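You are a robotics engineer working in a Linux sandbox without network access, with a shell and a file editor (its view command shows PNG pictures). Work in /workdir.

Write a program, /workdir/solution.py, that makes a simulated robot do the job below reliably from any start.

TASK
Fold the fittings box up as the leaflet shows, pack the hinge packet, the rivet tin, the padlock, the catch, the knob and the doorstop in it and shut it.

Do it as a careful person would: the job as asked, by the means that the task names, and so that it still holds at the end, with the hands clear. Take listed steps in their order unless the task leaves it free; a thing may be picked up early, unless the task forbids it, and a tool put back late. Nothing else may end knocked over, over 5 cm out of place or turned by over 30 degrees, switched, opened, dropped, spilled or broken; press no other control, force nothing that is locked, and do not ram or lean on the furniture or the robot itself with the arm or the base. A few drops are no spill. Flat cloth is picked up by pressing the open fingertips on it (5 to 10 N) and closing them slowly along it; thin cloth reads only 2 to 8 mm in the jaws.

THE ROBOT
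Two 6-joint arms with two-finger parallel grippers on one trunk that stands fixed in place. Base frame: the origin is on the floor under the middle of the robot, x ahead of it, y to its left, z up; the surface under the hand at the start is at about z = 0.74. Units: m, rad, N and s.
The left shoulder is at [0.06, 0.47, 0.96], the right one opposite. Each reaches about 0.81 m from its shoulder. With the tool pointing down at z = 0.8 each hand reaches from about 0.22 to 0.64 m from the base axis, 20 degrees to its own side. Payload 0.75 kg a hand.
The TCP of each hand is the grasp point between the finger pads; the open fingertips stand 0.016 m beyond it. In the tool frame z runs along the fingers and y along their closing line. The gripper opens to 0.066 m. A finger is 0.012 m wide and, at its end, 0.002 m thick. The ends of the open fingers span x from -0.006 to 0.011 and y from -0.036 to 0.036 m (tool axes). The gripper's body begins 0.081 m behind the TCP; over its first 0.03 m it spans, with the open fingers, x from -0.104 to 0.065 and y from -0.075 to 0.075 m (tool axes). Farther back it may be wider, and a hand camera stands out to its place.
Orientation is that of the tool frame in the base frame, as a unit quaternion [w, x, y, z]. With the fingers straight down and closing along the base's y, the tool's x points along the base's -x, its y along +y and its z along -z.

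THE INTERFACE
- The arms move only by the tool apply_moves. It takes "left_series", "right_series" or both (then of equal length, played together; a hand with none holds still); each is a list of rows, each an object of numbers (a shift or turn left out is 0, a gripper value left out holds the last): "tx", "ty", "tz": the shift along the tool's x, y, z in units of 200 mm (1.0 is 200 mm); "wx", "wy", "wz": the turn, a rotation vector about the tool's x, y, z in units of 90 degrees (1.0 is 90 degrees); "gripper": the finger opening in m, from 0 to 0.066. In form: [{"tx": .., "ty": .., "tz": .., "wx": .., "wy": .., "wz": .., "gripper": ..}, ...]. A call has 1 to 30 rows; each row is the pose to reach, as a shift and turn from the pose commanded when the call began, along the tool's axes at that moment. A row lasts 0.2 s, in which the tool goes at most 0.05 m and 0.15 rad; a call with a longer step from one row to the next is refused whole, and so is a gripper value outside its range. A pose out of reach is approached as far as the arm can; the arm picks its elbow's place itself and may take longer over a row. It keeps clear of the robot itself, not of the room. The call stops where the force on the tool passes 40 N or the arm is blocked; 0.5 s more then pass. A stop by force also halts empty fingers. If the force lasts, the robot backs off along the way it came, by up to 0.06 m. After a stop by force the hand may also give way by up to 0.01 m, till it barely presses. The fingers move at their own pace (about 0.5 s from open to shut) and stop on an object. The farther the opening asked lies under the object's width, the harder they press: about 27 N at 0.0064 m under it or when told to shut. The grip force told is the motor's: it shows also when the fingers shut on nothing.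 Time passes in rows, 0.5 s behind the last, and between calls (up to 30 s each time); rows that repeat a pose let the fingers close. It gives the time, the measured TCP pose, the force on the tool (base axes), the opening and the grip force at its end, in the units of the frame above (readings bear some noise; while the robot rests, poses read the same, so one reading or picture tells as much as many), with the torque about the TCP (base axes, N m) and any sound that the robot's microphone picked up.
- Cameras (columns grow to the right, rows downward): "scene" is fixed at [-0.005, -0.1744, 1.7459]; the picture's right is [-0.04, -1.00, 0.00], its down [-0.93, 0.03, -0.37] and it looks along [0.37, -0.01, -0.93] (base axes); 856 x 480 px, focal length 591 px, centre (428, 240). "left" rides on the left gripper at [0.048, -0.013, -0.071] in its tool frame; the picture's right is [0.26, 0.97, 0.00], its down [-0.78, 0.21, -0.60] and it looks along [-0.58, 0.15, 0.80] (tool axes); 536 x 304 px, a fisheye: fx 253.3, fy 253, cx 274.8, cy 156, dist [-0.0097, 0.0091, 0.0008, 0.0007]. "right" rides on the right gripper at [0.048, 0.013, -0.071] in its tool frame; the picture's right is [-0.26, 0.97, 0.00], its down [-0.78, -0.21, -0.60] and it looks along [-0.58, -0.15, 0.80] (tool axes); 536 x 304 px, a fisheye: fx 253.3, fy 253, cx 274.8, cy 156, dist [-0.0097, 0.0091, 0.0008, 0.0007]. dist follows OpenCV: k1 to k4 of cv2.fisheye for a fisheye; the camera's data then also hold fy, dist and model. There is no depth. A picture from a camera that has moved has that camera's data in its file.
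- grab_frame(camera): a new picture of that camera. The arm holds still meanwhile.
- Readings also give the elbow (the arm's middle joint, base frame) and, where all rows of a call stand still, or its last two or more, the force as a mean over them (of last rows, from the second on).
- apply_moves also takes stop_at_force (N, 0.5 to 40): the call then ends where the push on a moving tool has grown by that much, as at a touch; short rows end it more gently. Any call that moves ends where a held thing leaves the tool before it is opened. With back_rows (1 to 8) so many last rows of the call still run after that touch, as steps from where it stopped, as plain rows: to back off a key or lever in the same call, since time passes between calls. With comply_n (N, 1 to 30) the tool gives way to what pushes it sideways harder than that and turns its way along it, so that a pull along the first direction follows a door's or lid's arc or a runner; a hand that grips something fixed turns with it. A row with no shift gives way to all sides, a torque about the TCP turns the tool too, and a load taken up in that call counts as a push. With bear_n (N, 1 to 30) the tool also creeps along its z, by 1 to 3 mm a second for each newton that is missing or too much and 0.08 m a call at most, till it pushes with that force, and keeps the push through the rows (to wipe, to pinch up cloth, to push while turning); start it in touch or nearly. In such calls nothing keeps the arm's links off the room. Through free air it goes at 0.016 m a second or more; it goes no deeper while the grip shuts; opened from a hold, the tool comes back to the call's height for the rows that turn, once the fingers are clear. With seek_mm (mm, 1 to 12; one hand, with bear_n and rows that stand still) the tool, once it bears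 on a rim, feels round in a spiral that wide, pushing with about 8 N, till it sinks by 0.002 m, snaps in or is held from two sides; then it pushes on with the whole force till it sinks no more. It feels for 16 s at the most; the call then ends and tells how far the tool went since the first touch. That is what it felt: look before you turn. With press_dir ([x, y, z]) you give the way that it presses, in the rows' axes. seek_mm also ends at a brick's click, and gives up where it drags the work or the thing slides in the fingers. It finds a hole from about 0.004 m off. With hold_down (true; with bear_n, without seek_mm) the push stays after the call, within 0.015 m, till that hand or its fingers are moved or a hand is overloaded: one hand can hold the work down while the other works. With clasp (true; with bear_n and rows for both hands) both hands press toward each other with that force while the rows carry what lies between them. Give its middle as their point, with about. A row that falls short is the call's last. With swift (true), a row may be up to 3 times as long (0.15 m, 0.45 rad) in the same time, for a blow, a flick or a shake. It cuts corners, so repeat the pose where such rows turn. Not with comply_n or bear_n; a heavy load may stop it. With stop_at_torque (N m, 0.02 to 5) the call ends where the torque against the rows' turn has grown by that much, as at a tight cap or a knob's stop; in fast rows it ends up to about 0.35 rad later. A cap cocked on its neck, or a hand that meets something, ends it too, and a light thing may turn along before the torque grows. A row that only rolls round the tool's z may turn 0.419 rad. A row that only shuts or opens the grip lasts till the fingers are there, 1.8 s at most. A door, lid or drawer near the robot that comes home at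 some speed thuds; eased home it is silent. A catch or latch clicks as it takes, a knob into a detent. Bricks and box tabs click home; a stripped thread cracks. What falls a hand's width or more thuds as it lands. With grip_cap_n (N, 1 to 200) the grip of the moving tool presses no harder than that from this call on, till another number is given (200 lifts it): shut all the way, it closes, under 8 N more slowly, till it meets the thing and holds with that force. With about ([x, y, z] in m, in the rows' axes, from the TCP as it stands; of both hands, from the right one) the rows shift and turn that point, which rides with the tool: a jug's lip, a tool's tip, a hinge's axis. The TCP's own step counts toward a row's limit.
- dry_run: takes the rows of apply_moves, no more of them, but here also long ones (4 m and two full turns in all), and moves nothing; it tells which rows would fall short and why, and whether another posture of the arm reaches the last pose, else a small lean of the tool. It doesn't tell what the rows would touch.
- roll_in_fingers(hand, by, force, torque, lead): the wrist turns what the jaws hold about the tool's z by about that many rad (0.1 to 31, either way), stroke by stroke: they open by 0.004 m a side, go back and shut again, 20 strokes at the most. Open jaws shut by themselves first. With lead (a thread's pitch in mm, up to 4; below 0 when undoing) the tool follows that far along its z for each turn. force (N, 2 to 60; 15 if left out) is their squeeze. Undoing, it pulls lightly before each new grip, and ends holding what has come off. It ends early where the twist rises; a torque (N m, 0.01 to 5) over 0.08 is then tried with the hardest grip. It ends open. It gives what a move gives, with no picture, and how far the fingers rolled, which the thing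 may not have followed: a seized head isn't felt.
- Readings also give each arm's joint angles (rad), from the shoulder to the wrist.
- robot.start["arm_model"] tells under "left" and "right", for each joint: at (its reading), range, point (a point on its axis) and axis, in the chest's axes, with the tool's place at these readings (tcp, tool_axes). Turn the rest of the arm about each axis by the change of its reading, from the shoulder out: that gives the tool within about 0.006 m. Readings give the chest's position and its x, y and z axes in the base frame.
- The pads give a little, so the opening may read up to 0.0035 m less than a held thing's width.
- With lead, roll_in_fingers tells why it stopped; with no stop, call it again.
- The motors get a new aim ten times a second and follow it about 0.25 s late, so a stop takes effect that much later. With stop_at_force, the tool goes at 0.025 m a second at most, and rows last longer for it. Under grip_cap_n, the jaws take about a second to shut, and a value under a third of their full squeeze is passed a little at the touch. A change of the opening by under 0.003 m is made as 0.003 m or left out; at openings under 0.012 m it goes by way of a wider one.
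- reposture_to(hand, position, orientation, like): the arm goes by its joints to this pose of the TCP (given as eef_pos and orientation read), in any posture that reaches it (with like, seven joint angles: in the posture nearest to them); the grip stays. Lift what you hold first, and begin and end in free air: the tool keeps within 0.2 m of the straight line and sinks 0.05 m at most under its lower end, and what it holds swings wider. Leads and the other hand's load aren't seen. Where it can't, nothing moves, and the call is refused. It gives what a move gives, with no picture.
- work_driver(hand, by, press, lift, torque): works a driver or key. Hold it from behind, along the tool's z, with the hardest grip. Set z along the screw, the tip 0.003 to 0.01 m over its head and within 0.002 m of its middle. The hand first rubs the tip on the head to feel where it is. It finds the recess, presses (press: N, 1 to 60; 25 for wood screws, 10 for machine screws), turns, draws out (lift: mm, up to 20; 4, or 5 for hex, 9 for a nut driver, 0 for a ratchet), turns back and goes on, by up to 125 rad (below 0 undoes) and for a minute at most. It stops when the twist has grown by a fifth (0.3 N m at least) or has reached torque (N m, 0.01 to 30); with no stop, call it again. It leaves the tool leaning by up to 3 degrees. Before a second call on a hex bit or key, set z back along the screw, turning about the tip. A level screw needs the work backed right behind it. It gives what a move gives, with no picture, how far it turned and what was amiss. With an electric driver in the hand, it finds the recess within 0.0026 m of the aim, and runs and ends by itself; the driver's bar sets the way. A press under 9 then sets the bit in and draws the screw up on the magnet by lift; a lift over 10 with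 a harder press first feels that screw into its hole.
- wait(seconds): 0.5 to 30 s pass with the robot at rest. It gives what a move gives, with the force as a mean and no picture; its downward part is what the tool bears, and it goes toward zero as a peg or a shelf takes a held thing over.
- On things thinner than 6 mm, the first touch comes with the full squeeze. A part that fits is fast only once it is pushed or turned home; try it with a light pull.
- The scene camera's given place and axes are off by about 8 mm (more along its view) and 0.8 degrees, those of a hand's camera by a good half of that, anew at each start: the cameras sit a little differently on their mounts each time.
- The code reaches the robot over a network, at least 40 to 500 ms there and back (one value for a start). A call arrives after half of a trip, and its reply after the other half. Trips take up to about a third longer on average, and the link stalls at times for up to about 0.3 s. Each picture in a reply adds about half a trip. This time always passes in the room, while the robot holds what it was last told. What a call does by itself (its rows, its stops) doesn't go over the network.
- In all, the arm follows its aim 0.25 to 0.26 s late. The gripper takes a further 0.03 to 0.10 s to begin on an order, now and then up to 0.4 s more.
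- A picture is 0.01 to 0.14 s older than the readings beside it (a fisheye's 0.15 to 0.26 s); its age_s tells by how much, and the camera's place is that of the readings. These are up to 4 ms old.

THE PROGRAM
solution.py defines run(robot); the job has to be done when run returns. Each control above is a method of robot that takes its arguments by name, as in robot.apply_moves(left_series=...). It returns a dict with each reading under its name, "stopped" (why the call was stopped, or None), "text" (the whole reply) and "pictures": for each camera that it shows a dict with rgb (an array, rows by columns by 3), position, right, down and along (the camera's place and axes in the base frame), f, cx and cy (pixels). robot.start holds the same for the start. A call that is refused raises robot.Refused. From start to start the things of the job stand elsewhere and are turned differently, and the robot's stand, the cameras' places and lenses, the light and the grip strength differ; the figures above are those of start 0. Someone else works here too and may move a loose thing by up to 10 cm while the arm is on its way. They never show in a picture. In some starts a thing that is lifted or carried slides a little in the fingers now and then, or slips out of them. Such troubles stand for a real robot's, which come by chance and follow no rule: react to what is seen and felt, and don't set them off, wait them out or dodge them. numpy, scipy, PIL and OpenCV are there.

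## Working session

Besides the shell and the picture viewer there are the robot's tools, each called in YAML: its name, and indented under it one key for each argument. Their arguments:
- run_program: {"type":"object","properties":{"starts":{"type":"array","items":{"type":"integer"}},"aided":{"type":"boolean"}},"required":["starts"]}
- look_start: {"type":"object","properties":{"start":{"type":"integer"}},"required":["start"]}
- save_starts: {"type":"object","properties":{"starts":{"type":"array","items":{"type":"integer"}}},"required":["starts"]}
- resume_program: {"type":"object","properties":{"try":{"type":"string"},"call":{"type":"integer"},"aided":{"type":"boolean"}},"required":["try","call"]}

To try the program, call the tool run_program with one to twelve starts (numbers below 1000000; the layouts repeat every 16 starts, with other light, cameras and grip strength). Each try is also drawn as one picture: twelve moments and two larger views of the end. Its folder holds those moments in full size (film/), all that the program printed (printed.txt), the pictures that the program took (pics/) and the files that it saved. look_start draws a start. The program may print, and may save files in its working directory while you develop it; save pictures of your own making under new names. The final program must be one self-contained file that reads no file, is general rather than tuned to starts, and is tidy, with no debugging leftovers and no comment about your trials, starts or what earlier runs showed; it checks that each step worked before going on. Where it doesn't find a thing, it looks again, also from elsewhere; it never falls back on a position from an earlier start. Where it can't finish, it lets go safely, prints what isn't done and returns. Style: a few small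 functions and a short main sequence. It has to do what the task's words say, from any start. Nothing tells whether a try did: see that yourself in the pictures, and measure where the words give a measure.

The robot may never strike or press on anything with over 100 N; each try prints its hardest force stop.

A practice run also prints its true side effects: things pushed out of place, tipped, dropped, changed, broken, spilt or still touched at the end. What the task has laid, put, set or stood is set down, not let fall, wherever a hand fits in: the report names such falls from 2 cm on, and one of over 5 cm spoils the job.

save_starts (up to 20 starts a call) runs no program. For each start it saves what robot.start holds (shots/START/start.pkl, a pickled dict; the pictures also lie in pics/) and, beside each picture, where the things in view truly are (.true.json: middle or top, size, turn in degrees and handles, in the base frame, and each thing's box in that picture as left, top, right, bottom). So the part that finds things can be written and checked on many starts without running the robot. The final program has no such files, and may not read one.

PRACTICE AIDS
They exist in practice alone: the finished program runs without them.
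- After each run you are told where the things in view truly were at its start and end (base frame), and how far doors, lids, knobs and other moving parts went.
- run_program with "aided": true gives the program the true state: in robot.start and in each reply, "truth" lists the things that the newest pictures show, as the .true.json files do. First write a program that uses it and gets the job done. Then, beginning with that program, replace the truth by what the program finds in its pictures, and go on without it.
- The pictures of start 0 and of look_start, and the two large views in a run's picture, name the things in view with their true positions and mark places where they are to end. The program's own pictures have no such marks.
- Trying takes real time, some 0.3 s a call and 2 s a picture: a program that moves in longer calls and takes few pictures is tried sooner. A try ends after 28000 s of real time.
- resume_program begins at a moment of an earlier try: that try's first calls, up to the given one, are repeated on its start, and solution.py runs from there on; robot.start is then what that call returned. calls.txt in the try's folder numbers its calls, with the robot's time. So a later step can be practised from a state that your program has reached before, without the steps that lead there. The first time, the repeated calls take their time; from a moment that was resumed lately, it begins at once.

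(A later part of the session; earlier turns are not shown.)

```bash
cd /workdir; cat runs/064_start0/log.txt | cut -c1-220; echo; cat runs/064_start3/log.txt | cut -c1-220 | sed -n '/step 2/,$p'
```

```text
==== step 0 call 0 t0 cpu0 16:53 finding the box
3 t9 item catch [314 191 740 111] 0.88 [15.5 -1.   0.  -1. ]
3 t9 look S calibrate 0.60 [ 409 -167  -22] [17.9 -1.3 -0.7]
4 t9 sight None 0.60 [8.6 4.4 7.6] [-0.2  0.4 -0.1]
6 t18 sight left 0.58 [11.9  5.5  1.8] [ 0.6 -1.5 -3.7]
8 t22 sight left 0.60 [ 2.8  2.4 -3.3] [-0.6 -0.5 -0.2]
10 t27 sight left 0.61 [ 3.1 -1.3  2.1] [-0.5  0.4  0.1]
12 t33 sight left 0.57 [-2.1  3.4 -1.6] [ 0.1 -0.2 -0.2]
16 t46 sight right 0.56 [ 8.  -1.3 -8.9] [ 0.6  0.3 -2.9]
19 t58 sight right 0.51 [7.7 8.3 6.7] [-1.5 -1.4 -1.7]
22 t69 sight right 0.54 [-0.5 -1.2 -1.6] [-0.1 -0.1  0. ]
25 t79 sight right 0.55 [-0.1 -0.3  0.1] [-0.1 -0.1  0.3]
28 t90 look S calibrate 0.60 [ 394 -170  -21] [ 2.8 -3.8  0.2]
==== step 1 call 28 t90 cpu11 16:54 making room
28 t90 plan hinge packet 23.7 ('right', [0.0, 0.0, -1.0], [525, -475, 740, 45])
31 t99 item hinge packet [ 310 -534  740   60] 0.00 [ 4. -2.  0. -2.]
33 t104 look S approach 0.60 [ 394 -170  -21] [ 2.7 -3.8  0.2]
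33 t104 plan hinge packet 23.7 ('right', [0.0, 0.0, -1.0], [525, -475, 740, 45])
38 t115 item hinge packet [ 310 -534  740   60] 0.00 [ 3.5 -1.5  0.  -2. ]
40 t122 look S approach 0.60 [ 394 -170  -21] [ 2.8 -3.8  0.2]
40 t122 plan hinge packet 23.7 ('right', [0.0, 0.0, -1.0], [525, -475, 740, 45])
45 t133 item hinge packet [ 310 -534  740   60] 0.00 [ 3.5 -1.5  0.  -2. ]
47 t139 look S approach 0.60 [ 394 -170  -21] [ 2.8 -3.7  0.2]
47 t139 plan hinge packet 23.7 ('right', [0.0, 0.0, -1.0], [525, -475, 740, 45])
51 t149 item hinge packet [ 310 -534  740   60] 0.00 [ 3.5 -1.5  0.  -2. ]
51 t149 FAILED the hinge packet was not found ['make_room:1589', 'clear_way:1144', 'carry:1103', 'approach:1093'] r[  54 -377   51]e[-1  0  0]w49
55 t158 look S attempt 0.60 [ 394 -170  -21] [ 2.8 -3.8  0.2]
55 t158 plan hinge packet 23.7 ('right', [0.0, 0.0, -1.0], [525, -475, 740, 45])
58 t167 item hinge packet [ 310 -534  740   60] 0.00 [ 3.5 -1.5  0.  -2. ]
60 t174 look S approach 0.60 [ 394 -170  -21] [ 2.8 -3.7  0.2]
60 t174 plan hinge packet 23.7 ('right', [0.0, 0.0, -1.0], [525, -475, 740, 45])
63 t183 item hinge packet [ 310 -534  740   60] 0.00 [ 3.5 -1.5  0.  -2. ]
65 t190 look S approach 0.60 [ 394 -170  -21] [ 2.8 -3.8  0.2]
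65 t190 plan hinge packet 23.7 ('right', [0.0, 0.0, -1.0], [525, -475, 740, 45])
70 t201 item hinge packet [ 310 -534  740   60] 0.00 [ 3.5 -1.5  0.  -2. ]
72 t208 look S approach 0.60 [ 394 -170  -21] [ 2.8 -3.8  0.2]
72 t208 plan hinge packet 23.7 ('right', [0.0, 0.0, -1.0], [525, -475, 740, 45])
77 t218 item hinge packet [ 310 -534  740   60] 0.00 [ 4. -2.  0. -2.]
77 t218 FAILED the hinge packet was not found ['make_room:1589', 'clear_way:1144', 'carry:1103', 'approach:1093'] r[  57 -377   53]e[1 0 2]w49

==== step 2 call 114 t261 cpu27 16:58 the side walls
116 t270 look r press 0.59 [413  76  -1] [-2.3  1.7  0.3]
126 t284 look l pry 0.54 [413  73  -1] [-1.8 -1.2 -0.7]
   force 128 left [ 29. -10.  -8.] pry
129 t289 state pried [413  76   1] fs=31 l[104  15  34]e[-2 10 -4]w66 r[-3 -2  6]e[-3  0  0]w40
132 t291 look l pry 0.58 [411  74   1] [-2.  -2.1 -0.1] fs=11/11
137 t306 state bent [411  76   1] fs=137 ffe=-6 fbe=-6 l[56 10 34]e[4 2 5]w30 r[-3 -2  6]e[-5  0  0]w40
142 t309 look lr bend 0.46 [408  75   1] [-3.  -0.9  0.4] fs=79/81 ffe=-5/-1 fbe=-3/-1
148 t321 look l pry 0.58 [409  74   1] [-2.3 -2.2  0.2] fs=75/81
151 t327 state pried [411  74   1] fs=81 l[-89  16  41]e[18  6  1]w66 r[-4 -2  6]e[-6 -2  0]w40
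154 t328 look l pry 0.57 [409  74   1] [-2.1 -0.1  0.1] fs=72/81 ns=1/0
159 t332 look l pry 0.58 [409  73   1] [-2.  -1.4  0. ] fs=70/81
162 t338 state pried [413  73   1] fs=81 l[-91  18  42]e[18  8  2]w66 r[-5 -2  6]e[-5 -3  0]w39
165 t340 look l pry 0.57 [410  73   1] [-2.7 -0.4 -0.2] fs=66/81 ns=1/0
171 t345 look l pry 0.58 [410  72   1] [-2.8 -1.2 -0.2] fs=68/81
174 t350 state pried [415  72   1] fs=80 l[-92  16  43]e[18  5  3]w66 r[-6 -2  6]e[-3 -4 -1]w39
177 t352 look l pry 0.58 [413  71   0] [-2.3 -0.7 -0.7] fs=64/80 ns=2/1
182 t356 look l pry 0.58 [413  70   0] [-2.4 -2.  -0.6] fs=68/80
185 t362 state pried [417  71   0] fs=80 l[-92  16  42]e[18  7  2]w66 r[-6 -2  6]e[-2 -5  0]w39
188 t364 look l pry 0.57 [415  71   0] [-2.5 -0.6  0. ] fs=64/80 ns=1/0
192 t367 look l pry 0.58 [415  70   0] [-2.4 -1.6 -0. ] fs=67/80
195 t373 state pried [418  71   0] fs=80 l[-89  16  42]e[20  6  2]w66 r[-6 -2  6]e[-1 -5  0]w39
198 t374 look l pry 0.58 [416  70   0] [-2.2 -0.6 -0.3] fs=64/80 ns=2/1
202 t378 look l pry 0.58 [416  69   0] [-2.2 -1.5 -0.4] fs=68/80
205 t383 state pried [420  70   0] fs=80 ns=3 l[-88  17  44]e[22  6  3]w66 r[-8 -2  6]e[ 0 -6  0]w39
208 t385 look l pry 0.58 [416  70   0] [-3.5 -0.5 -0.4] fs=64/80 ns=5/4
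212 t388 look l pry 0.59 [417  69   0] [-2.8 -0.9 -0.4] fs=67/80
215 t394 state pried [421  70   0] fs=80 ns=38 l[-108    9   38]e[ 1 -2 -2]w66 r[-7 -3  6]e[ 1 -6  0]w39
218 t395 look l pry 0.59 [418  69   0] [-3.  -0.5 -0.3] fs=64/80 ns=16/15
224 t410 state bent [422  70   0] fs=80 ns=148 nfe=-31 nbe=-31 l[-53   9  32]e[ 2 -1  4]w30 r[-7 -3  6]e[ 3 -7  0]w40
229 t414 look lr bend 0.52 [422  71  -1] [ 0.4  0.7 -0.8] fs=52/80 ns=83/86 nfe=-5/-14 nbe=-11/-14
229 t414 FAILED the near side does not stay up ['fold_sides:1597', 'fold:1340'] l[-82   6  88]e[ 3 -4  7]w66 r[-7 -3  6]e[ 3 -7  0]w40
236 t433 look S attempt 0.47 [415  70   0] [-5.1  0.5 -0.3] ns=54/86
238 t444 look r press 0.45 [417  71   0] [-3.1  2.4 -0.4] ns=57/86 nfe=-9/-14
247 t465 state bent [419  69   0] fs=139 ns=86 ffe=-9 nfe=-14 fbe=-8 nbe=-14 l[52 12 37]e[ 2 -1  8]w30 r[-4 -1  6]e[-2 -2  0]w40
252 t469 look lr bend 0.42 [416  68   0] [-2.9 -0.9 -0.2] fs=80/82 ns=52/86 ffe=-5/-0 nfe=-9/-14 fbe=-3/-0
257 t488 state bent [419  69   0] fs=82 ns=149 nfe=-38 nbe=-38 l[-51  10  32]e[3 0 4]w30 r[-4 -1  6]e[-2 -2  0]w40
262 t492 look lr bend 0.48 [418  68   0] [-1.4 -0.7 -0.2] ns=88/89 nfe=-5/-18 nbe=-17/-18
==== step 3 call 262 t492 cpu41 17:04 the front ears
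266 t504 look l press 0.39 [417  68   0] [-3.2 -0.7 -0.4] nfe=-3/-18
271 t513 look r press 0.46 [416  70   0] [-3.4  1.2 -0.2] nfe=-3/-18
275 t518 state dragged [397  42   0] fs=82 ns=89 nfe=-18 nbe=-18 l[-9 97  5]e[-3  0  1]w50 r[ -13 -202    3]e[-6 -5 -2]w50
280 t521 look lr drag 0.41 [395  43   0] [-3.4  0.5 -0.7] nfe=-1/-18
283 t529 look r press 0.45 [394  44   0] [-4.1  1.8 -0.8] nfe=-1/-18
290 t539 look l fold_ear 0.38 [395  42   0] [-2.7  0.1 -0.7] nfe=-1/-18
293 t552 state bent [398  42   1] fs=82 ns=85 nfe=136 nbe=-18 l[-70  32  25]e[-3 -3  0]w12 r[ -7 -49   5]e[-2  1 -1]w66
297 t556 look lr fold_ear 0.39 [395  42   0] [-2.5 -0.3 -0.7] nfe=79/80
300 t563 look l fold_ear 0.43 [400  43   0] [ 1.7  1.2 -0.6]
303 t576 state bent [399  42   1] fs=80 ns=84 ffe=138 nfe=80 nbe=-18 l[68 32 27]e[ 1 -3  1]w12 r[ -8 -49   5]e[-2  1 -1]w66
307 t580 look lr fold_ear 0.38 [396  43   0] [-3.   0.8 -0.6] ffe=80/81
==== step 4 call 307 t580 cpu45 17:06 the front wall
313 t586 look l pry 0.51 [395  43   0] [-4.   0.7 -0.7]
316 t592 state pried [399  41   0] fs=75 ns=84 ffe=81 nfe=80 nbe=-18 l[ -4 120  80]e[-4 -9  4]w66 r[ -7 -48   6]e[-2  1 -1]w66
319 t593 look l pry 0.46 [393  43   0] [-5.9  1.9  0.1] F=1/0
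323 t597 look l pry 0.50 [395  42   0] [-4.3  1.   0. ]
326 t603 state pried [399  41   0] F=32 T=10 I=9 fs=75 ns=84 ffe=81 nfe=80 nbe=-18 l[  0 122  81]e[ 0 -6  4]w66 r[ -6 -49   6]e[-1  0  0]w66
329 t604 look l pry 0.45 [394  42  -1] [-5.   1.2 -0.5] F=10/10
334 t619 state bent [400  41   0] F=91 T=8 I=6 fs=75 ns=82 ffe=92 nfe=80 nbe=-18 l[  2  34 108]e[ 3 -2  2]w66 r[ -7 -49   5]e[-1  0 -1]w66
339 t622 look lr bend 0.35 [396  42   0] [-3.8  1.1 -0.4] F=52/51
346 t641 state bent [398  42   1] F=17 T=84 I=13 fs=75 ns=82 ffe=81 nfe=80 nbe=-18 l[  6 125  21]e[ 1  4 -1]w8 r[ -7 -49   6]e[-2  1 -1]w66
   !! 348 stopped in row 1 (left hand): the held thing left the tool; the commanded pose is now the measured one
352 t646 look lr prefold_wall 0.32 [394  43   1] [-3.6  1.2  0.1] F=38/37 T=49/48 I=-3/2
==== step 5 call 352 t646 cpu47 17:08 locking the front wall
355 t654 state 85 [398  42   1] F=74 T=73 I=6 fs=75 ns=81 ffe=93 nfe=86 nbe=-18 l[ 2 79 63]e[ 1 -3  3]w66 r[ -7 -49   5]e[-2  1 -1]w66
358 t658 state 112 [398  42   1] F=81 T=86 I=26 fs=92 ns=81 ffe=97 nfe=97 nbe=-18 l[ 7 57 38]e[6 1 6]w49 r[ -7 -49   5]e[-2  1 -1]w66
   !! 360 stopped in row 3 (left hand): the held thing left the tool; the commanded pose is now the measured one
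361 t661 state 150 [398  42   1] F=88 T=96 I=49 fs=90 ns=81 ffe=90 nfe=90 nbe=-18 l[ 7 62 25]e[ 6 -1  5]w30 r[ -6 -49   6]e[-2  1  0]w66
364 t664 state low [399  42   1] F=88 T=97 I=48 fs=90 ns=81 ffe=90 nfe=90 nbe=-18 l[ 7 60 22]e[ 7  0 11]w32 r[ -6 -51  31]e[-1 -1  0]w66
366 t667 state pinched [394  44   1] F=89 T=88 I=75 fs=89 ns=81 ffe=90 nfe=90 nbe=-18 l[ 8 66 22]e[ 3 -4 11]w18 r[ -1 -53  32]e[-1 -1  0]w66
372 t676 state slid [391  47   1] F=89 T=74 I=98 fs=89 ns=81 ffe=90 nfe=90 nbe=-18 l[ 7 69 22]e[0 1 5]w14 r[  2 -56  33]e[-1 -1  2]w66
377 t679 look lr roll_wall 0.41 [389  35  -1] [-4.8  2.3 -0.8] F=51/50 T=59/56 I=52/55 nfe=81/90
377 t679 FAILED the inner wall does not go down ['lock_front:1617'] l[  6  81 114]e[3 0 7]w30 r[ -1 -42  34]e[-1 -1  3]w66
384 t697 item padlock [ 667 -291  740   30] 0.54 [-13.6   7.7   0.  -33. ]
384 t697 look S attempt 0.50 [390  34  -1] [-3.8  1.2 -0.7] T=64/56 ns=53/88 ffe=47/82 nfe=99/86
386 t706 look r press 0.38 [390  36  -1] [-3.8  3.3 -1. ] ns=57/88 ffe=48/82 nfe=99/86
392 t717 state 85 [394  33   0] F=50 T=56 I=55 fs=83 ns=88 ffe=82 nfe=86 nbe=-18 l[ 2 82 65]e[ 0 -2  5]w66 r[ -7 -47   6]e[-2  2 -1]w66
395 t721 state 112 [395  33  -1] F=67 T=36 I=78 fs=83 ns=88 ffe=89 nfe=87 nbe=-18 l[ 3 64 38]e[4 6 5]w50 r[ -7 -47   5]e[-2  1 -1]w66
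397 t723 state 150 [395  33  -1] F=73 T=10 I=110 fs=83 ns=88 ffe=92 nfe=92 nbe=-18 l[ 4 64 32]e[ 5 -1 12]w44 r[ -7 -47   6]e[-2  1 -1]w66
400 t726 state low [399  29  -1] F=76 T=9 I=113 fs=90 ns=91 ffe=94 nfe=94 nbe=-18 l[ 5 63 31]e[ 9 -3 20]w44 r[-11 -44  29]e[-2  1 -2]w66
402 t729 state pinched [395  34  -1] F=76 T=9 I=113 fs=91 ns=91 ffe=89 nfe=89 nbe=-18 l[ 6 64 31]e[ 6 -9 20]w44 r[ -8 -49  30]e[-3  0 -1]w66
408 t738 state slid [391  44   0] F=73 T=29 I=94 fs=91 ns=91 ffe=89 nfe=89 nbe=-18 l[ 4 65 18]e[-1  2  1]w44 r[ -4 -59  31]e[-3  0  0]w66
413 t741 look lr roll_wall 0.07 [407  35  -2] [ 13.9 -16.8  -0.9] F=92/52 T=42/6 I=4/112 fs=79/91 ns=57/91 ffe=48/86 nfe=99/86
413 t741 FAILED the box is not where it was expected ['lock_front:1615', 'roll_wall:1441', 'look:954'] l[  4  56 112]e[2 0 6]w42 r[ -6 -65  34]e[-3  2  3]w66
```

```bash
cd /workdir && cat runs/064_start8/log.txt | cut -c1-200 | sed -n '/step 2/,$p' | grep -v "look l pry" ; echo; cat runs/064_start5/log.txt | cut -c1-200 | sed -n '/step 2/,$p' | head -30
```

```text
==== step 2 call 139 t301 cpu27 16:59 the side walls
141 t310 look r press 0.61 [398  80  -2] [-0.2 -1.7 -0.9]
154 t331 state pried [397  84   0] fs=6 l[83 -8 30]e[-23  -8  -9]w66 r[ 1 -5  6]e[0 0 0]w40
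165 t344 state pried [396  85   0] fs=43 l[102   7  37]e[-3  3 -2]w66 r[ 1 -6  6]e[0 0 0]w40
173 t360 state bent [396  84   0] fs=142 ffe=-16 fbe=-16 l[55  7 34]e[3 2 5]w30 r[ 1 -5  6]e[-1  0 -1]w40
178 t364 look lr bend 0.43 [395  81  -1] [-1.2 -2.7 -0.6] fs=82/83 ffe=-5/-4 fbe=-4/-4
   route 179 left 21 4 [16, -8]
185 t380 state pried [396  84   0] fs=83 ffe=-4 fbe=-4 l[-89  14  43]e[17  5  3]w66 r[-1 -7  5]e[-3 -1 -1]w39
195 t391 state pried [397  83   0] fs=83 ffe=-4 fbe=-4 l[-90  16  43]e[16  5  2]w66 r[-2 -7  5]e[-2 -2 -1]w39
207 t405 state pried [399  83   0] fs=83 ffe=-4 fbe=-4 l[-90  15  42]e[17  6  2]w66 r[-3 -7  5]e[-2 -2 -1]w39
219 t418 state pried [400  84  -1] fs=83 ffe=-4 fbe=-4 l[-91  13  43]e[15  5  3]w66 r[-4 -8  5]e[-2 -2 -1]w39
229 t429 state pried [401  83  -1] fs=83 ffe=-4 fbe=-4 l[-90  15  43]e[16  5  3]w66 r[-5 -7  5]e[-1 -3 -1]w39
241 t443 state pried [401  83  -1] fs=83 ffe=-4 fbe=-4 l[-91  16  43]e[15  6  3]w66 r[-5 -8  5]e[-2 -3 -1]w39
252 t455 state pried [403  83  -1] fs=83 ffe=-4 fbe=-4 l[-87  14  45]e[19  5  5]w66 r[-5 -8  5]e[ 0 -4 -1]w39
262 t467 state pried [404  83  -1] fs=83 ffe=-4 fbe=-4 l[-88  15  43]e[18  6  3]w66 r[-5 -8  6]e[ 1 -3 -1]w39
265 t468 FAILED the near side does not stay up ['fold_sides:1597', 'fold:1340'] l[-118    9   51]e[1 0 2]w66 r[-5 -8  5]e[ 2 -3 -1]w40
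272 t487 look S attempt 0.57 [404  80  -2] [ 1.3 -2.6 -0.8]
274 t498 look r press 0.51 [401  81  -2] [-2.2 -1.5 -0.9]
286 t518 state pried [403  80  -1] fs=83 ns=42 ffe=-4 fbe=-3 l[-101   12   41]e[4 0 1]w66 r[-3 -4  5]e[ 0 -3 -1]w39
295 t535 state bent [404  80  -1] fs=83 ns=147 ffe=-4 nfe=-28 fbe=-3 nbe=-28 l[-49   9  31]e[3 0 3]w30 r[-2 -3  6]e[ 1 -3 -1]w40
300 t539 look lr bend 0.46 [404  78  -2] [ 0.2 -2.4 -1. ] ns=85/86 nfe=-5/-12 nbe=-11/-12
==== step 3 call 300 t539 cpu39 17:05 the front ears
304 t552 look l press 0.38 [404  77  -2] [-0.5 -3.6 -1.1] ns=81/86 nfe=-3/-12
309 t561 look r press 0.50 [404  80  -2] [-1.3 -1.5 -0.7] ns=81/86 nfe=-3/-12
313 t567 state dragged [396  47   0] fs=83 ns=86 ffe=-4 nfe=-12 fbe=-3 nbe=-12 l[ 0 95  4]e[4 3 0]w50 r[  -8 -208    3]e[-2 -6 -1]w50
318 t570 look lr drag 0.43 [396  45  -1] [ 0.2 -2.8 -0.6] nfe=-2/-12
321 t578 look r press 0.44 [396  46   0] [ 0.1 -2.2 -0.3] nfe=-2/-12
327 t588 look l fold_ear 0.44 [396  46   0] [-0.8 -1.4 -0.4]
330 t602 state bent [396  47   0] fs=83 ns=82 ffe=-4 nfe=139 fbe=-3 nbe=-12 l[-68  28  28]e[-3 -5  1]w12 r[ -1 -54   6]e[-1 -1 -1]w66
334 t606 look lr fold_ear 0.42 [396  45   0] [ 0.3 -1.9 -0.5] nfe=81/82
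337 t613 look l fold_ear 0.40 [401  44  -1] [ 3.8 -2.9 -1.1]
340 t626 state bent [397  47   0] fs=81 ns=81 ffe=138 nfe=82 fbe=-3 nbe=-12 l[70 26 28]e[ 1 -3  3]w12 r[ -2 -54   6]e[-1 -1 -1]w66
344 t630 look lr fold_ear 0.38 [397  44   0] [ 0.1 -2.7 -0.4] ffe=80/81
==== step 4 call 344 t630 cpu42 17:07 the front wall
352 t642 state pried [397  47   0] fs=76 ns=81 ffe=81 nfe=81 fbe=-3 nbe=-12 l[  4 115  83]e[-2 -9  6]w66 r[ -2 -54   6]e[-1 -1  0]w66
362 t653 state pried [397  46   0] F=31 T=10 I=9 fs=76 ns=81 ffe=81 nfe=81 fbe=-3 nbe=-12 l[  2 121  79]e[-2 -5  2]w66 r[ -2 -53   6]e[-1 -1  0]w66
370 t670 state bent [397  46   0] F=91 T=7 I=6 fs=76 ns=80 ffe=92 nfe=81 fbe=-3 nbe=-12 l[  5  32 109]e[ 1 -1  2]w66 r[ -2 -53   5]e[-1 -1 -1]w66
375 t674 look lr bend 0.36 [397  44  -1] [-0.4 -2.3 -1. ] F=52/51
382 t693 state bent [397  46   0] F=23 T=82 I=8 fs=76 ns=80 ffe=81 nfe=81 fbe=-3 nbe=-12 l[  5 119  25]e[0 0 2]w8 r[ -2 -53   5]e[-1 -1 -1]w66
387 t697 look lr prefold_wall 0.32 [396  44  -1] [-0.5 -2.3 -0.7] F=40/39 T=47/47 I=-1/2
==== step 5 call 387 t697 cpu44 17:09 locking the front wall
390 t705 state 85 [397  46   0] F=43 T=52 fs=76 ns=80 ffe=81 nfe=81 fbe=-3 nbe=-12 l[ 8 77 67]e[ 3 -2  7]w66 r[ -2 -53   5]e[-1 -1 -1]w66
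   !! 393 stopped in row 7 (left hand): the force on the tool passed its limit at 40 N (the readings are from after the stop); the commanded pose is now the measured one
393 t709 FAILED stopped in row 7 (left hand): the force on the tool passed its limit at 40 N (the readings are from after the stop); the commanded pose is now the measured one ['lock_front:1615', 'rol
400 t725 look S attempt 0.50 [406  35  -4] [ 0.3 -0.8 -0.5] T=49/56
402 t735 look r press 0.42 [404  32  -5] [-1.7 -3.5 -0.8]
408 t747 state 85 [406  36  -4] F=45 T=64 fs=80 ns=82 ffe=81 nfe=81 fbe=-3 nbe=-12 l[ 1 70 69]e[-3 -8  9]w66 r[ -2 -57   6]e[ 1 -1 -1]w66
   !! 411 stopped in row 7 (left hand): the force on the tool passed its limit at 40 N (the readings are from after the stop); the commanded pose is now the measured one
411 t751 FAILED stopped in row 7 (left hand): the force on the tool passed its limit at 40 N (the readings are from after the stop); the commanded pose is now the measured one ['lock_front:1615', 'rol

==== step 2 call 168 t314 cpu29 16:59 the side walls
170 t322 look r press 0.57 [418  75   0] [-0.3 -8.8 -1.2]
180 t336 look l pry 0.56 [417  73   0] [ -0.7 -10.9  -1.1]
   force 182 right [-17. -14.  25.] pry
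183 t341 state pried [417  86   2] fs=31 l[106   3  34]e[ 0  9 -4]w66 r[ -2 -12   5]e[-2  0 -1]w41
186 t343 look l pry 0.59 [416  76   1] [ -1.1 -10.4  -1. ] fs=10/11
193 t359 state bent [416  86   2] fs=139 ffe=-10 fbe=-10 l[54 -4 36]e[ 2 -4  6]w29 r[ -2 -13   4]e[-3  0 -2]w40
198 t362 look lr bend 0.48 [415  75   1] [ -1.1 -11.4  -0.7] fs=79/82 ffe=-5/-1 fbe=-3/-1
   route 199 left 21 3 [18, 11]
203 t372 look l pry 0.59 [415  76   1] [ -0.9 -10.2  -0.7] fs=76/82
206 t378 state pried [418  83   1] fs=82 l[-90  10  42]e[18  8  2]w66 r[ -4 -12   4]e[-4 -2 -2]w40
209 t379 look l pry 0.60 [416  75   0] [-2.3 -8.1 -0.6] fs=75/82 ns=1/0
215 t384 look l pry 0.60 [417  74   0] [-0.7 -8.6 -0.5] fs=73/82
218 t389 state pried [420  82   1] fs=82 l[-92  10  44]e[16  6  4]w66 r[ -6 -12   4]e[-3 -3 -2]w39
221 t391 look l pry 0.60 [417  74   0] [-2.9 -8.2 -1.1] fs=68/82 ns=0/0
226 t395 look l pry 0.60 [418  74   0] [-1.9 -8.5 -1. ] fs=69/82
229 t400 state pried [421  82   1] fs=82 l[-91   9  43]e[17  5  3]w66 r[ -6 -13   4]e[-3 -4 -2]w39
232 t402 look l pry 0.61 [419  73   0] [-1.6 -8.7 -1.4] fs=64/82 ns=1/0
238 t406 look l pry 0.60 [420  73   0] [-1.3 -9.  -1.4] fs=67/82
241 t412 state pried [424  80   0] fs=82 l[-93  11  44]e[17  6  4]w66 r[ -8 -13   4]e[-2 -6 -2]w40
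244 t413 look l pry 0.60 [421  72  -1] [-2.6 -8.4 -1.4] fs=64/82 ns=1/0
250 t418 look l pry 0.61 [423  71  -1] [-1.5 -8.5 -1.3] fs=67/82
253 t424 state pried [425  80  -1] fs=82 l[-92   8  44]e[16  6  4]w66 r[ -7 -13   4]e[ 0 -6 -2]w39
256 t425 look l pry 0.62 [424  73  -2] [-2.3 -8.2 -0.7] fs=63/82 ns=1/1
262 t430 look l pry 0.61 [425  72  -2] [-1.3 -9.4 -0.7] fs=67/82
265 t435 state pried [427  80  -1] fs=82 l[-91  10  43]e[16  6  3]w66 r[ -8 -13   4]e[ 1 -6 -2]w39
268 t437 look l pry 0.61 [425  72  -2] [-2.3 -8.4 -0.9] fs=63/82 ns=2/1
272 t440 look l pry 0.61 [426  70  -2] [-1.3 -9.9 -1.1] fs=67/82
275 t445 state pried [430  79  -2] fs=81 l[-91   9  42]e[19  7  2]w66 r[-10 -13   4]e[ 3 -7 -2]w39
278 t446 look l pry 0.61 [428  71  -3] [-2.3 -8.4 -0.6] fs=63/81 ns=1/0
```

```bash
cd /workdir && grep -n "^def " dev/job.py && sed -n '/^def roll/,/^def press_wall/p' dev/job.py | head -90
```

```text
5:def see(b,*cams):
9:def st(b,tag,*names):
13:def G(b,p,R,w=OPEN,side=0,F=(0,0,0)):
17:def raised(g,z): return (g[0]+Z*z,g[1],g[2])
18:def rise(b,*hands,z=0.84):
20:def above(a,g,z):
26:def over(b,z=0.84,**goals):
37:def park(b,*hands): over(b,**{h:PARK[h]+(OPEN,) for h in hands})
38:def hold(b,h,p,R,N=17,w=OPEN,z=3,fv=0):
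41:def drag(b,h,p,R,x,y,yaw=180,N=10,g=None):
50:def spring(L,th,r): return 1.08*L*np.radians(max(min(th,21),0.45*th))/r
51:def ramp(x,a,b): return float(np.clip((x-a)/(b-a),0,1))
61:def pry(b,H,h,g,f=10,top=40):
69:def bend(b,H,h,end,dwell=6,d=14,show=()):
74:def crease(b,H,h,g,end,f=10,**kw):
78:def roll_over(b):
97:def carry(b,x,y,yaw=180):
100:def let_go(b,h):
102:def on(b,panel,u,v,z,**ang):
104:def ear_goal(b,name,e,w=0.012,f=0,up=0,gap=1.5):
111:def ear(b,name,h,end=138):
125:def prefold(b,low=20,tilt=-35):
137:def lid_goal(b,back,lid=0,s=118,off=0,f=0,lean=45):
142:def raise_lid(b,end=92):
147:def lift_lid(b,top=55):
156:def reach(h,tip,R):
159:def pack(b,name):
178:def flap_goal(b,lid,flap,r=33,off=0,f=0):
181:def shut(b):
188:def tuck(b,g):
198:def flat(b,H,h,end=172,dwell=1,d=14,N=6):
204:def tuck(b,g):
214:def tuck(b,g):
226:def flap_goal(b,lid,flap,r=26,off=0,f=0,down=0,w=0.031):
229:def tuck(b,g):
def roll_over(b):
    H=Hinge('front',(0,74.1),(0,1),105.9,195,0,10); names=('front','top','inner','near_fear','far_fear')
    def at(f,rho,r=38,shut=False,back=0):
        top=min(rho,90); p,n=on(b,'inner',0,131.9+r,-1.5-back,front=f,top=top,inner=rho-top); phi=20*ramp(rho,160,110); p[2]=max(p[2],20)
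        w=(77+33/np.tan(np.radians(f))-p[1])/np.cos(np.radians(phi))/1000 if shut else OPEN
        return G(b,p,H.R(phi),min(w,OPEN),-H.side,n*2)
    f,rho=b.ang['front'],b.ang['top']+b.ang['inner']
    g=at(f,rho,40,back=20); b.movej({'left':raised(g,0.05)}); b.move({'left':[g]})
    b.move({'left':[at(f+(70-f)*t,rho+(85-rho)*t,40) for t in np.linspace(0,1,5)]},step=0.015); st(b,85,*names)
    b.move({'left':[at(72,100),at(75,112)]},step=0.01); st(b,112,*names)
    b.move({'left':[at(75,112,shut=True),at(82,112,shut=True),at(90,112,shut=True)]},step=0.005); st(b,112,*names)
    b.move({'left':[at(90,t,shut=True) for t in(120,135,150)]},step=0.01); b.pic('right'); st(b,150,*names)
    b.move({'left':[G(b,(0,76,10),H.R(0),0.034,H.side)]},step=0.005); st(b,'low',*names)
    b.move({'left':[G(b,(0,76,10),H.R(0),w,H.side) for w in(0.030,0.026,0.022,0.018,0.014,0.010)]+[G(b,(0,71,10),H.R(0),0)]},hold=5); st(b,'shut',*names); print(b.L.width)
    b.move({'left':[G(b,(0,71,10),H.R(0),0.016)]},hold=2); b.move({'left':[G(b,(0,71,26),H.R(0),0.016)]},step=0.006)
    b.move({'left':[G(b,(0,71,26),H.R(0),0)]},hold=5); st(b,'shut',*names); print(b.L.width)
    b.move({'left':[G(b,(0,71,26),H.R(0),0)]},hold=3,grip_cap_n=8)
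    b.move({'left':[G(b,(0,71,16),H.R(0),0,F=(0,0,-8))]},hold=2,step=0.002); st(b,'slid',*names)
    b.move({'left':[G(b,(0,71,16),H.R(0),0)]},hold=4,grip_cap_n=200); st(b,'held',*names)
def carry(b,x,y,yaw=180):
    a=b.L; c,B=b.frame; T=Rz(yaw-180)@B.T; tip=A(x,y,0.74)+T@(a.aim[0]-c); R=T@a.aim[1]
    b.move({'left':[(a.aim[0]+Z*0.004,a.aim[1]),(tip+Z*0.004,R)]},step=0.012,turn=0.05); b.settle(['left']); b.move({'left':[(tip,R)]}); see(b,'left'); st(b,'carried',*ROLL[:3])
def let_go(b,h):
    b.move({h:[b.arm[h].aim+(0.03,)]},hold=2); rise(b,h)
def on(b,panel,u,v,z,**ang):
    R,t=frames({**b.ang,**ang}); k=NAMES.index(panel); return R[k]@A(u,v,z)+t[k]*1000+Z*1.5,R[k][:,2]
def ear_goal(b,name,e,w=0.012,f=0,up=0,gap=1.5):
    su=1 if name.startswith('far') else -1; sv=1 if 'fear' in name else -1; k=NAMES.index(name)
    p,n=on(b,name,su*(96.4+22+up),sv*(70.7+49),-gap,**{name:e}); E=frames({**b.ang,name:e})[0][k]
    z=-su*E[:,0]
    if su>0: out=A(0.7,-0.7*sv,0); z=z+0.22*(out@E[:,1])*E[:,1]+0.18*max(out@n,0)*n; z/=np.linalg.norm(z)
    x=sv*E[:,1]; x=x-z*(x@z); x/=np.linalg.norm(x)
    return b.P(*(p+n*w*500)),b.frame[1]@np.c_[x,np.cross(z,x),z],w,b.frame[1]@n*f
def ear(b,name,h,end=138):
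    at=lambda *a,**k:ear_goal(b,name,*a,**k)
    e=b.ang[name]; over(b,**{h:at(e,0.03,up=60,gap=15)}); b.move({h:[at(e,0.03,up=40,gap=15)]}); b.settle([h],tol=0.002); see(b,h)
    b.move({h:[at(e,0.03,gap=15),at(e,0.012,gap=5)]})
    b.move({h:[at(t,f=spring(60,t,48)) for t in np.linspace(e,end,19)]},step=0.015,turn=0.14)
    b.settle([h],tol=0.002); b.wait(6); st(b,'ear',name,name.split('_')[0])
    b.move({h:[at(t) for t in np.linspace(end,0.6*end,6)]+[at(0.6*end,0.024,gap=12)]},turn=0.14); rise(b,h); see(b,h); st(b,'rest',name,name.split('_')[0])
SIDES=[Hinge('far',(96.4,15),(1,0),51.4,141,-90,30),Hinge('near',(-96.4,15),(-1,0),51.4,141,-90,12)]
WINGS=[Hinge('far_wing',(92.3,-205),(1,0),43.2,126,90,30),Hinge('near_wing',(-92.3,-205),(-1,0),43.2,126,90,12)]
FRONT=Hinge('front',(0,74.1),(0,1),105.9,195,0,8)
FLAP=Hinge('flap',(0,-263.3),(0,-1),42.8,175,0,8)
BACK=Hinge('back',(0,-74.1),(0,-1),190.7,193,0,8)
HR=tool(90,45); HL=tool(-90,45)
ROLL=('front','top','inner','near','far','near_fear','far_fear')
def prefold(b,low=20,tilt=-35):
    H=Hinge('front',(0,74.1),(0,1),105.9,195,0,10)
    def at(f,phi,w,r=48,n=2):
        p,_=on(b,'front',0,74.1+r,n,front=f); return G(b,p,H.R(phi),w,-H.side)
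    f=b.ang['front']
    b.movej({'left':at(f,90-f,0.03,r=125,n=15)}); b.move({'left':[at(f,90-f,0.03,n=15),at(f,90-f,0.008,n=4)]}); st(b,'caged',*ROLL)
    for t in((0.2,0.4),(0.6,0.8),(0.9,1)):
        b.move({'left':[at(f+(low-f)*x,90-f+(tilt-90+f)*x,0.008) for x in t]}); b.pic('right'); st(b,'turn',*ROLL)
    b.settle(['left'],tol=0.002); b.wait(6); st(b,'dwell',*ROLL); b.arm['left'].bias=np.zeros(6)
    b.move({'left':[at(30,-10,0.008),at(40,0,0.008),at(40,0,0.03,n=10)]}); rise(b,'left',z=0.86); see(b,'left','right'); st(b,'rest',*ROLL)

LID=('back','lid','flap','near_wing','far_wing','near_bear','far_bear','near','far')
def lid_goal(b,back,lid=0,s=118,off=0,f=0,lean=45):
    R=tool(90,lean); c,n=on(b,'lid',0,-264.8,-1.5,back=back,lid=lid); p,_=on(b,'lid',0,-125-s,-1.5-off,back=back,lid=lid)
    if back<45: p=c+R[:,2]*(140-s)+R[:,0]*(5+off); p[2]=max(p[2],8); return b.P(*p),b.frame[1]@R,0.04,b.frame[1]@n*f
    x=R[:,0]*np.clip((R[:,0]@n)*8,-1,1)*4.5
    return b.P(*(p-x)),b.frame[1]@R,0.04,b.frame[1]@n*f
def raise_lid(b,end=92):
    th=b.ang['back']+0.73*b.ang['lid']; g=lid_goal(b,th,s=160); over(b,right=g); b.move({'right':[g]}); b.settle(['right'],tol=0.002); see(b,'right')
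    b.move({'right':[lid_goal(b,th)]},step=0.008); st(b,'under',*LID)
    for T in(np.linspace(th,40,4),(50,60,70),(80,end)):
        b.move({'right':[lid_goal(b,t,f=0.7) for t in T]},step=0.02); b.pic('left'); st(b,T[-1],*LID)
def lift_lid(b,top=55):
    H=Hinge('flap',(0,-263.3),(0,-1),42.8,175,0,8)
    def at(back,lid,flap,w,r=22):
        p,_=on(b,'flap',0,-263.3-r,0,back=back,lid=lid,flap=flap); return G(b,p,H.R(90-back-lid-flap),w)
    fl=b.ang['flap']; over(b,right=at(0,0,fl,0.035,60)); b.move({'right':[at(0,0,fl,0.035,55)]}); b.settle(['right'],tol=0.002); see(b,'right')
    b.move({'right':[at(0,0,fl,0.035)]}); b.move({'right':[at(0,0,fl,0)]},hold=3); st(b,'pinched',*LID[:3]); print(b.R.width)
    b.move({'right':[at(top*t,12*min(1,3*t),fl+(50-fl)*t,0) for t in np.linspace(0,1,7)]},step=0.02); st(b,'lifted',*LID[:3]); b.wait(4)
    b.move({'right':[at(25,5,60,0)]}); b.move({'right':[at(25,5,60,0.035)]},hold=2); b.move({'right':[at(25,5,60,0.035,70)]}); see(b,'right'); st(b,'rest',*LID)
SPOTS={'hinge packet':(-52,-22),'knob':(-52,39),'padlock':(-2,-30),'doorstop':(-2,30),'rivet tin':(50,-35),'catch':(50,22)}
def reach(h,tip,R):
    k=Kin(h); q,e=k.ik(tip-R@TIP,R); w=np.linalg.norm(tip-R@TIP-R[:,2]*HAND-k.S)
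    return min((0.604-w)*1000-10,(1.221-q[1]-0.05)*300,(q[4]-0.25)*300,(3.05-abs(q[5])-0.1)*300,(2.9-abs(q[3]))*300)
def pack(b,name):
    h='left' if b.truth[name]['centre'][1]>0 else 'right'; a=b.arm[h]; sg=1 if h=='left' else -1
    for i in range(3):
        t=b.truth[name]; c=np.array(t['centre']); c[2]=0.74; W=t['size'][1]; opts=[]
        azs=[t['yaw']+k*180 for k in(-1,0,1)] if t['size'][0]>W+0.003 else range(-120,121,15)
        for az in azs:
            for lean in(0,5,10,15,20,25,30,35,40):
                R=tool(az,lean); T=b.frame[1]@Rz(-90*sg-az); tip=c+Z*0.006-R[:,0]*0.0045+R[:,2]*A(1,1,0)*0.006; goal=b.P(*SPOTS[name],3)+T@(tip-c)
                m=min(reach(h,tip,R),reach(h,tip+Z*0.06,R),reach(h,goal,T@R),reach(h,goal+Z*0.1,T@R))
```

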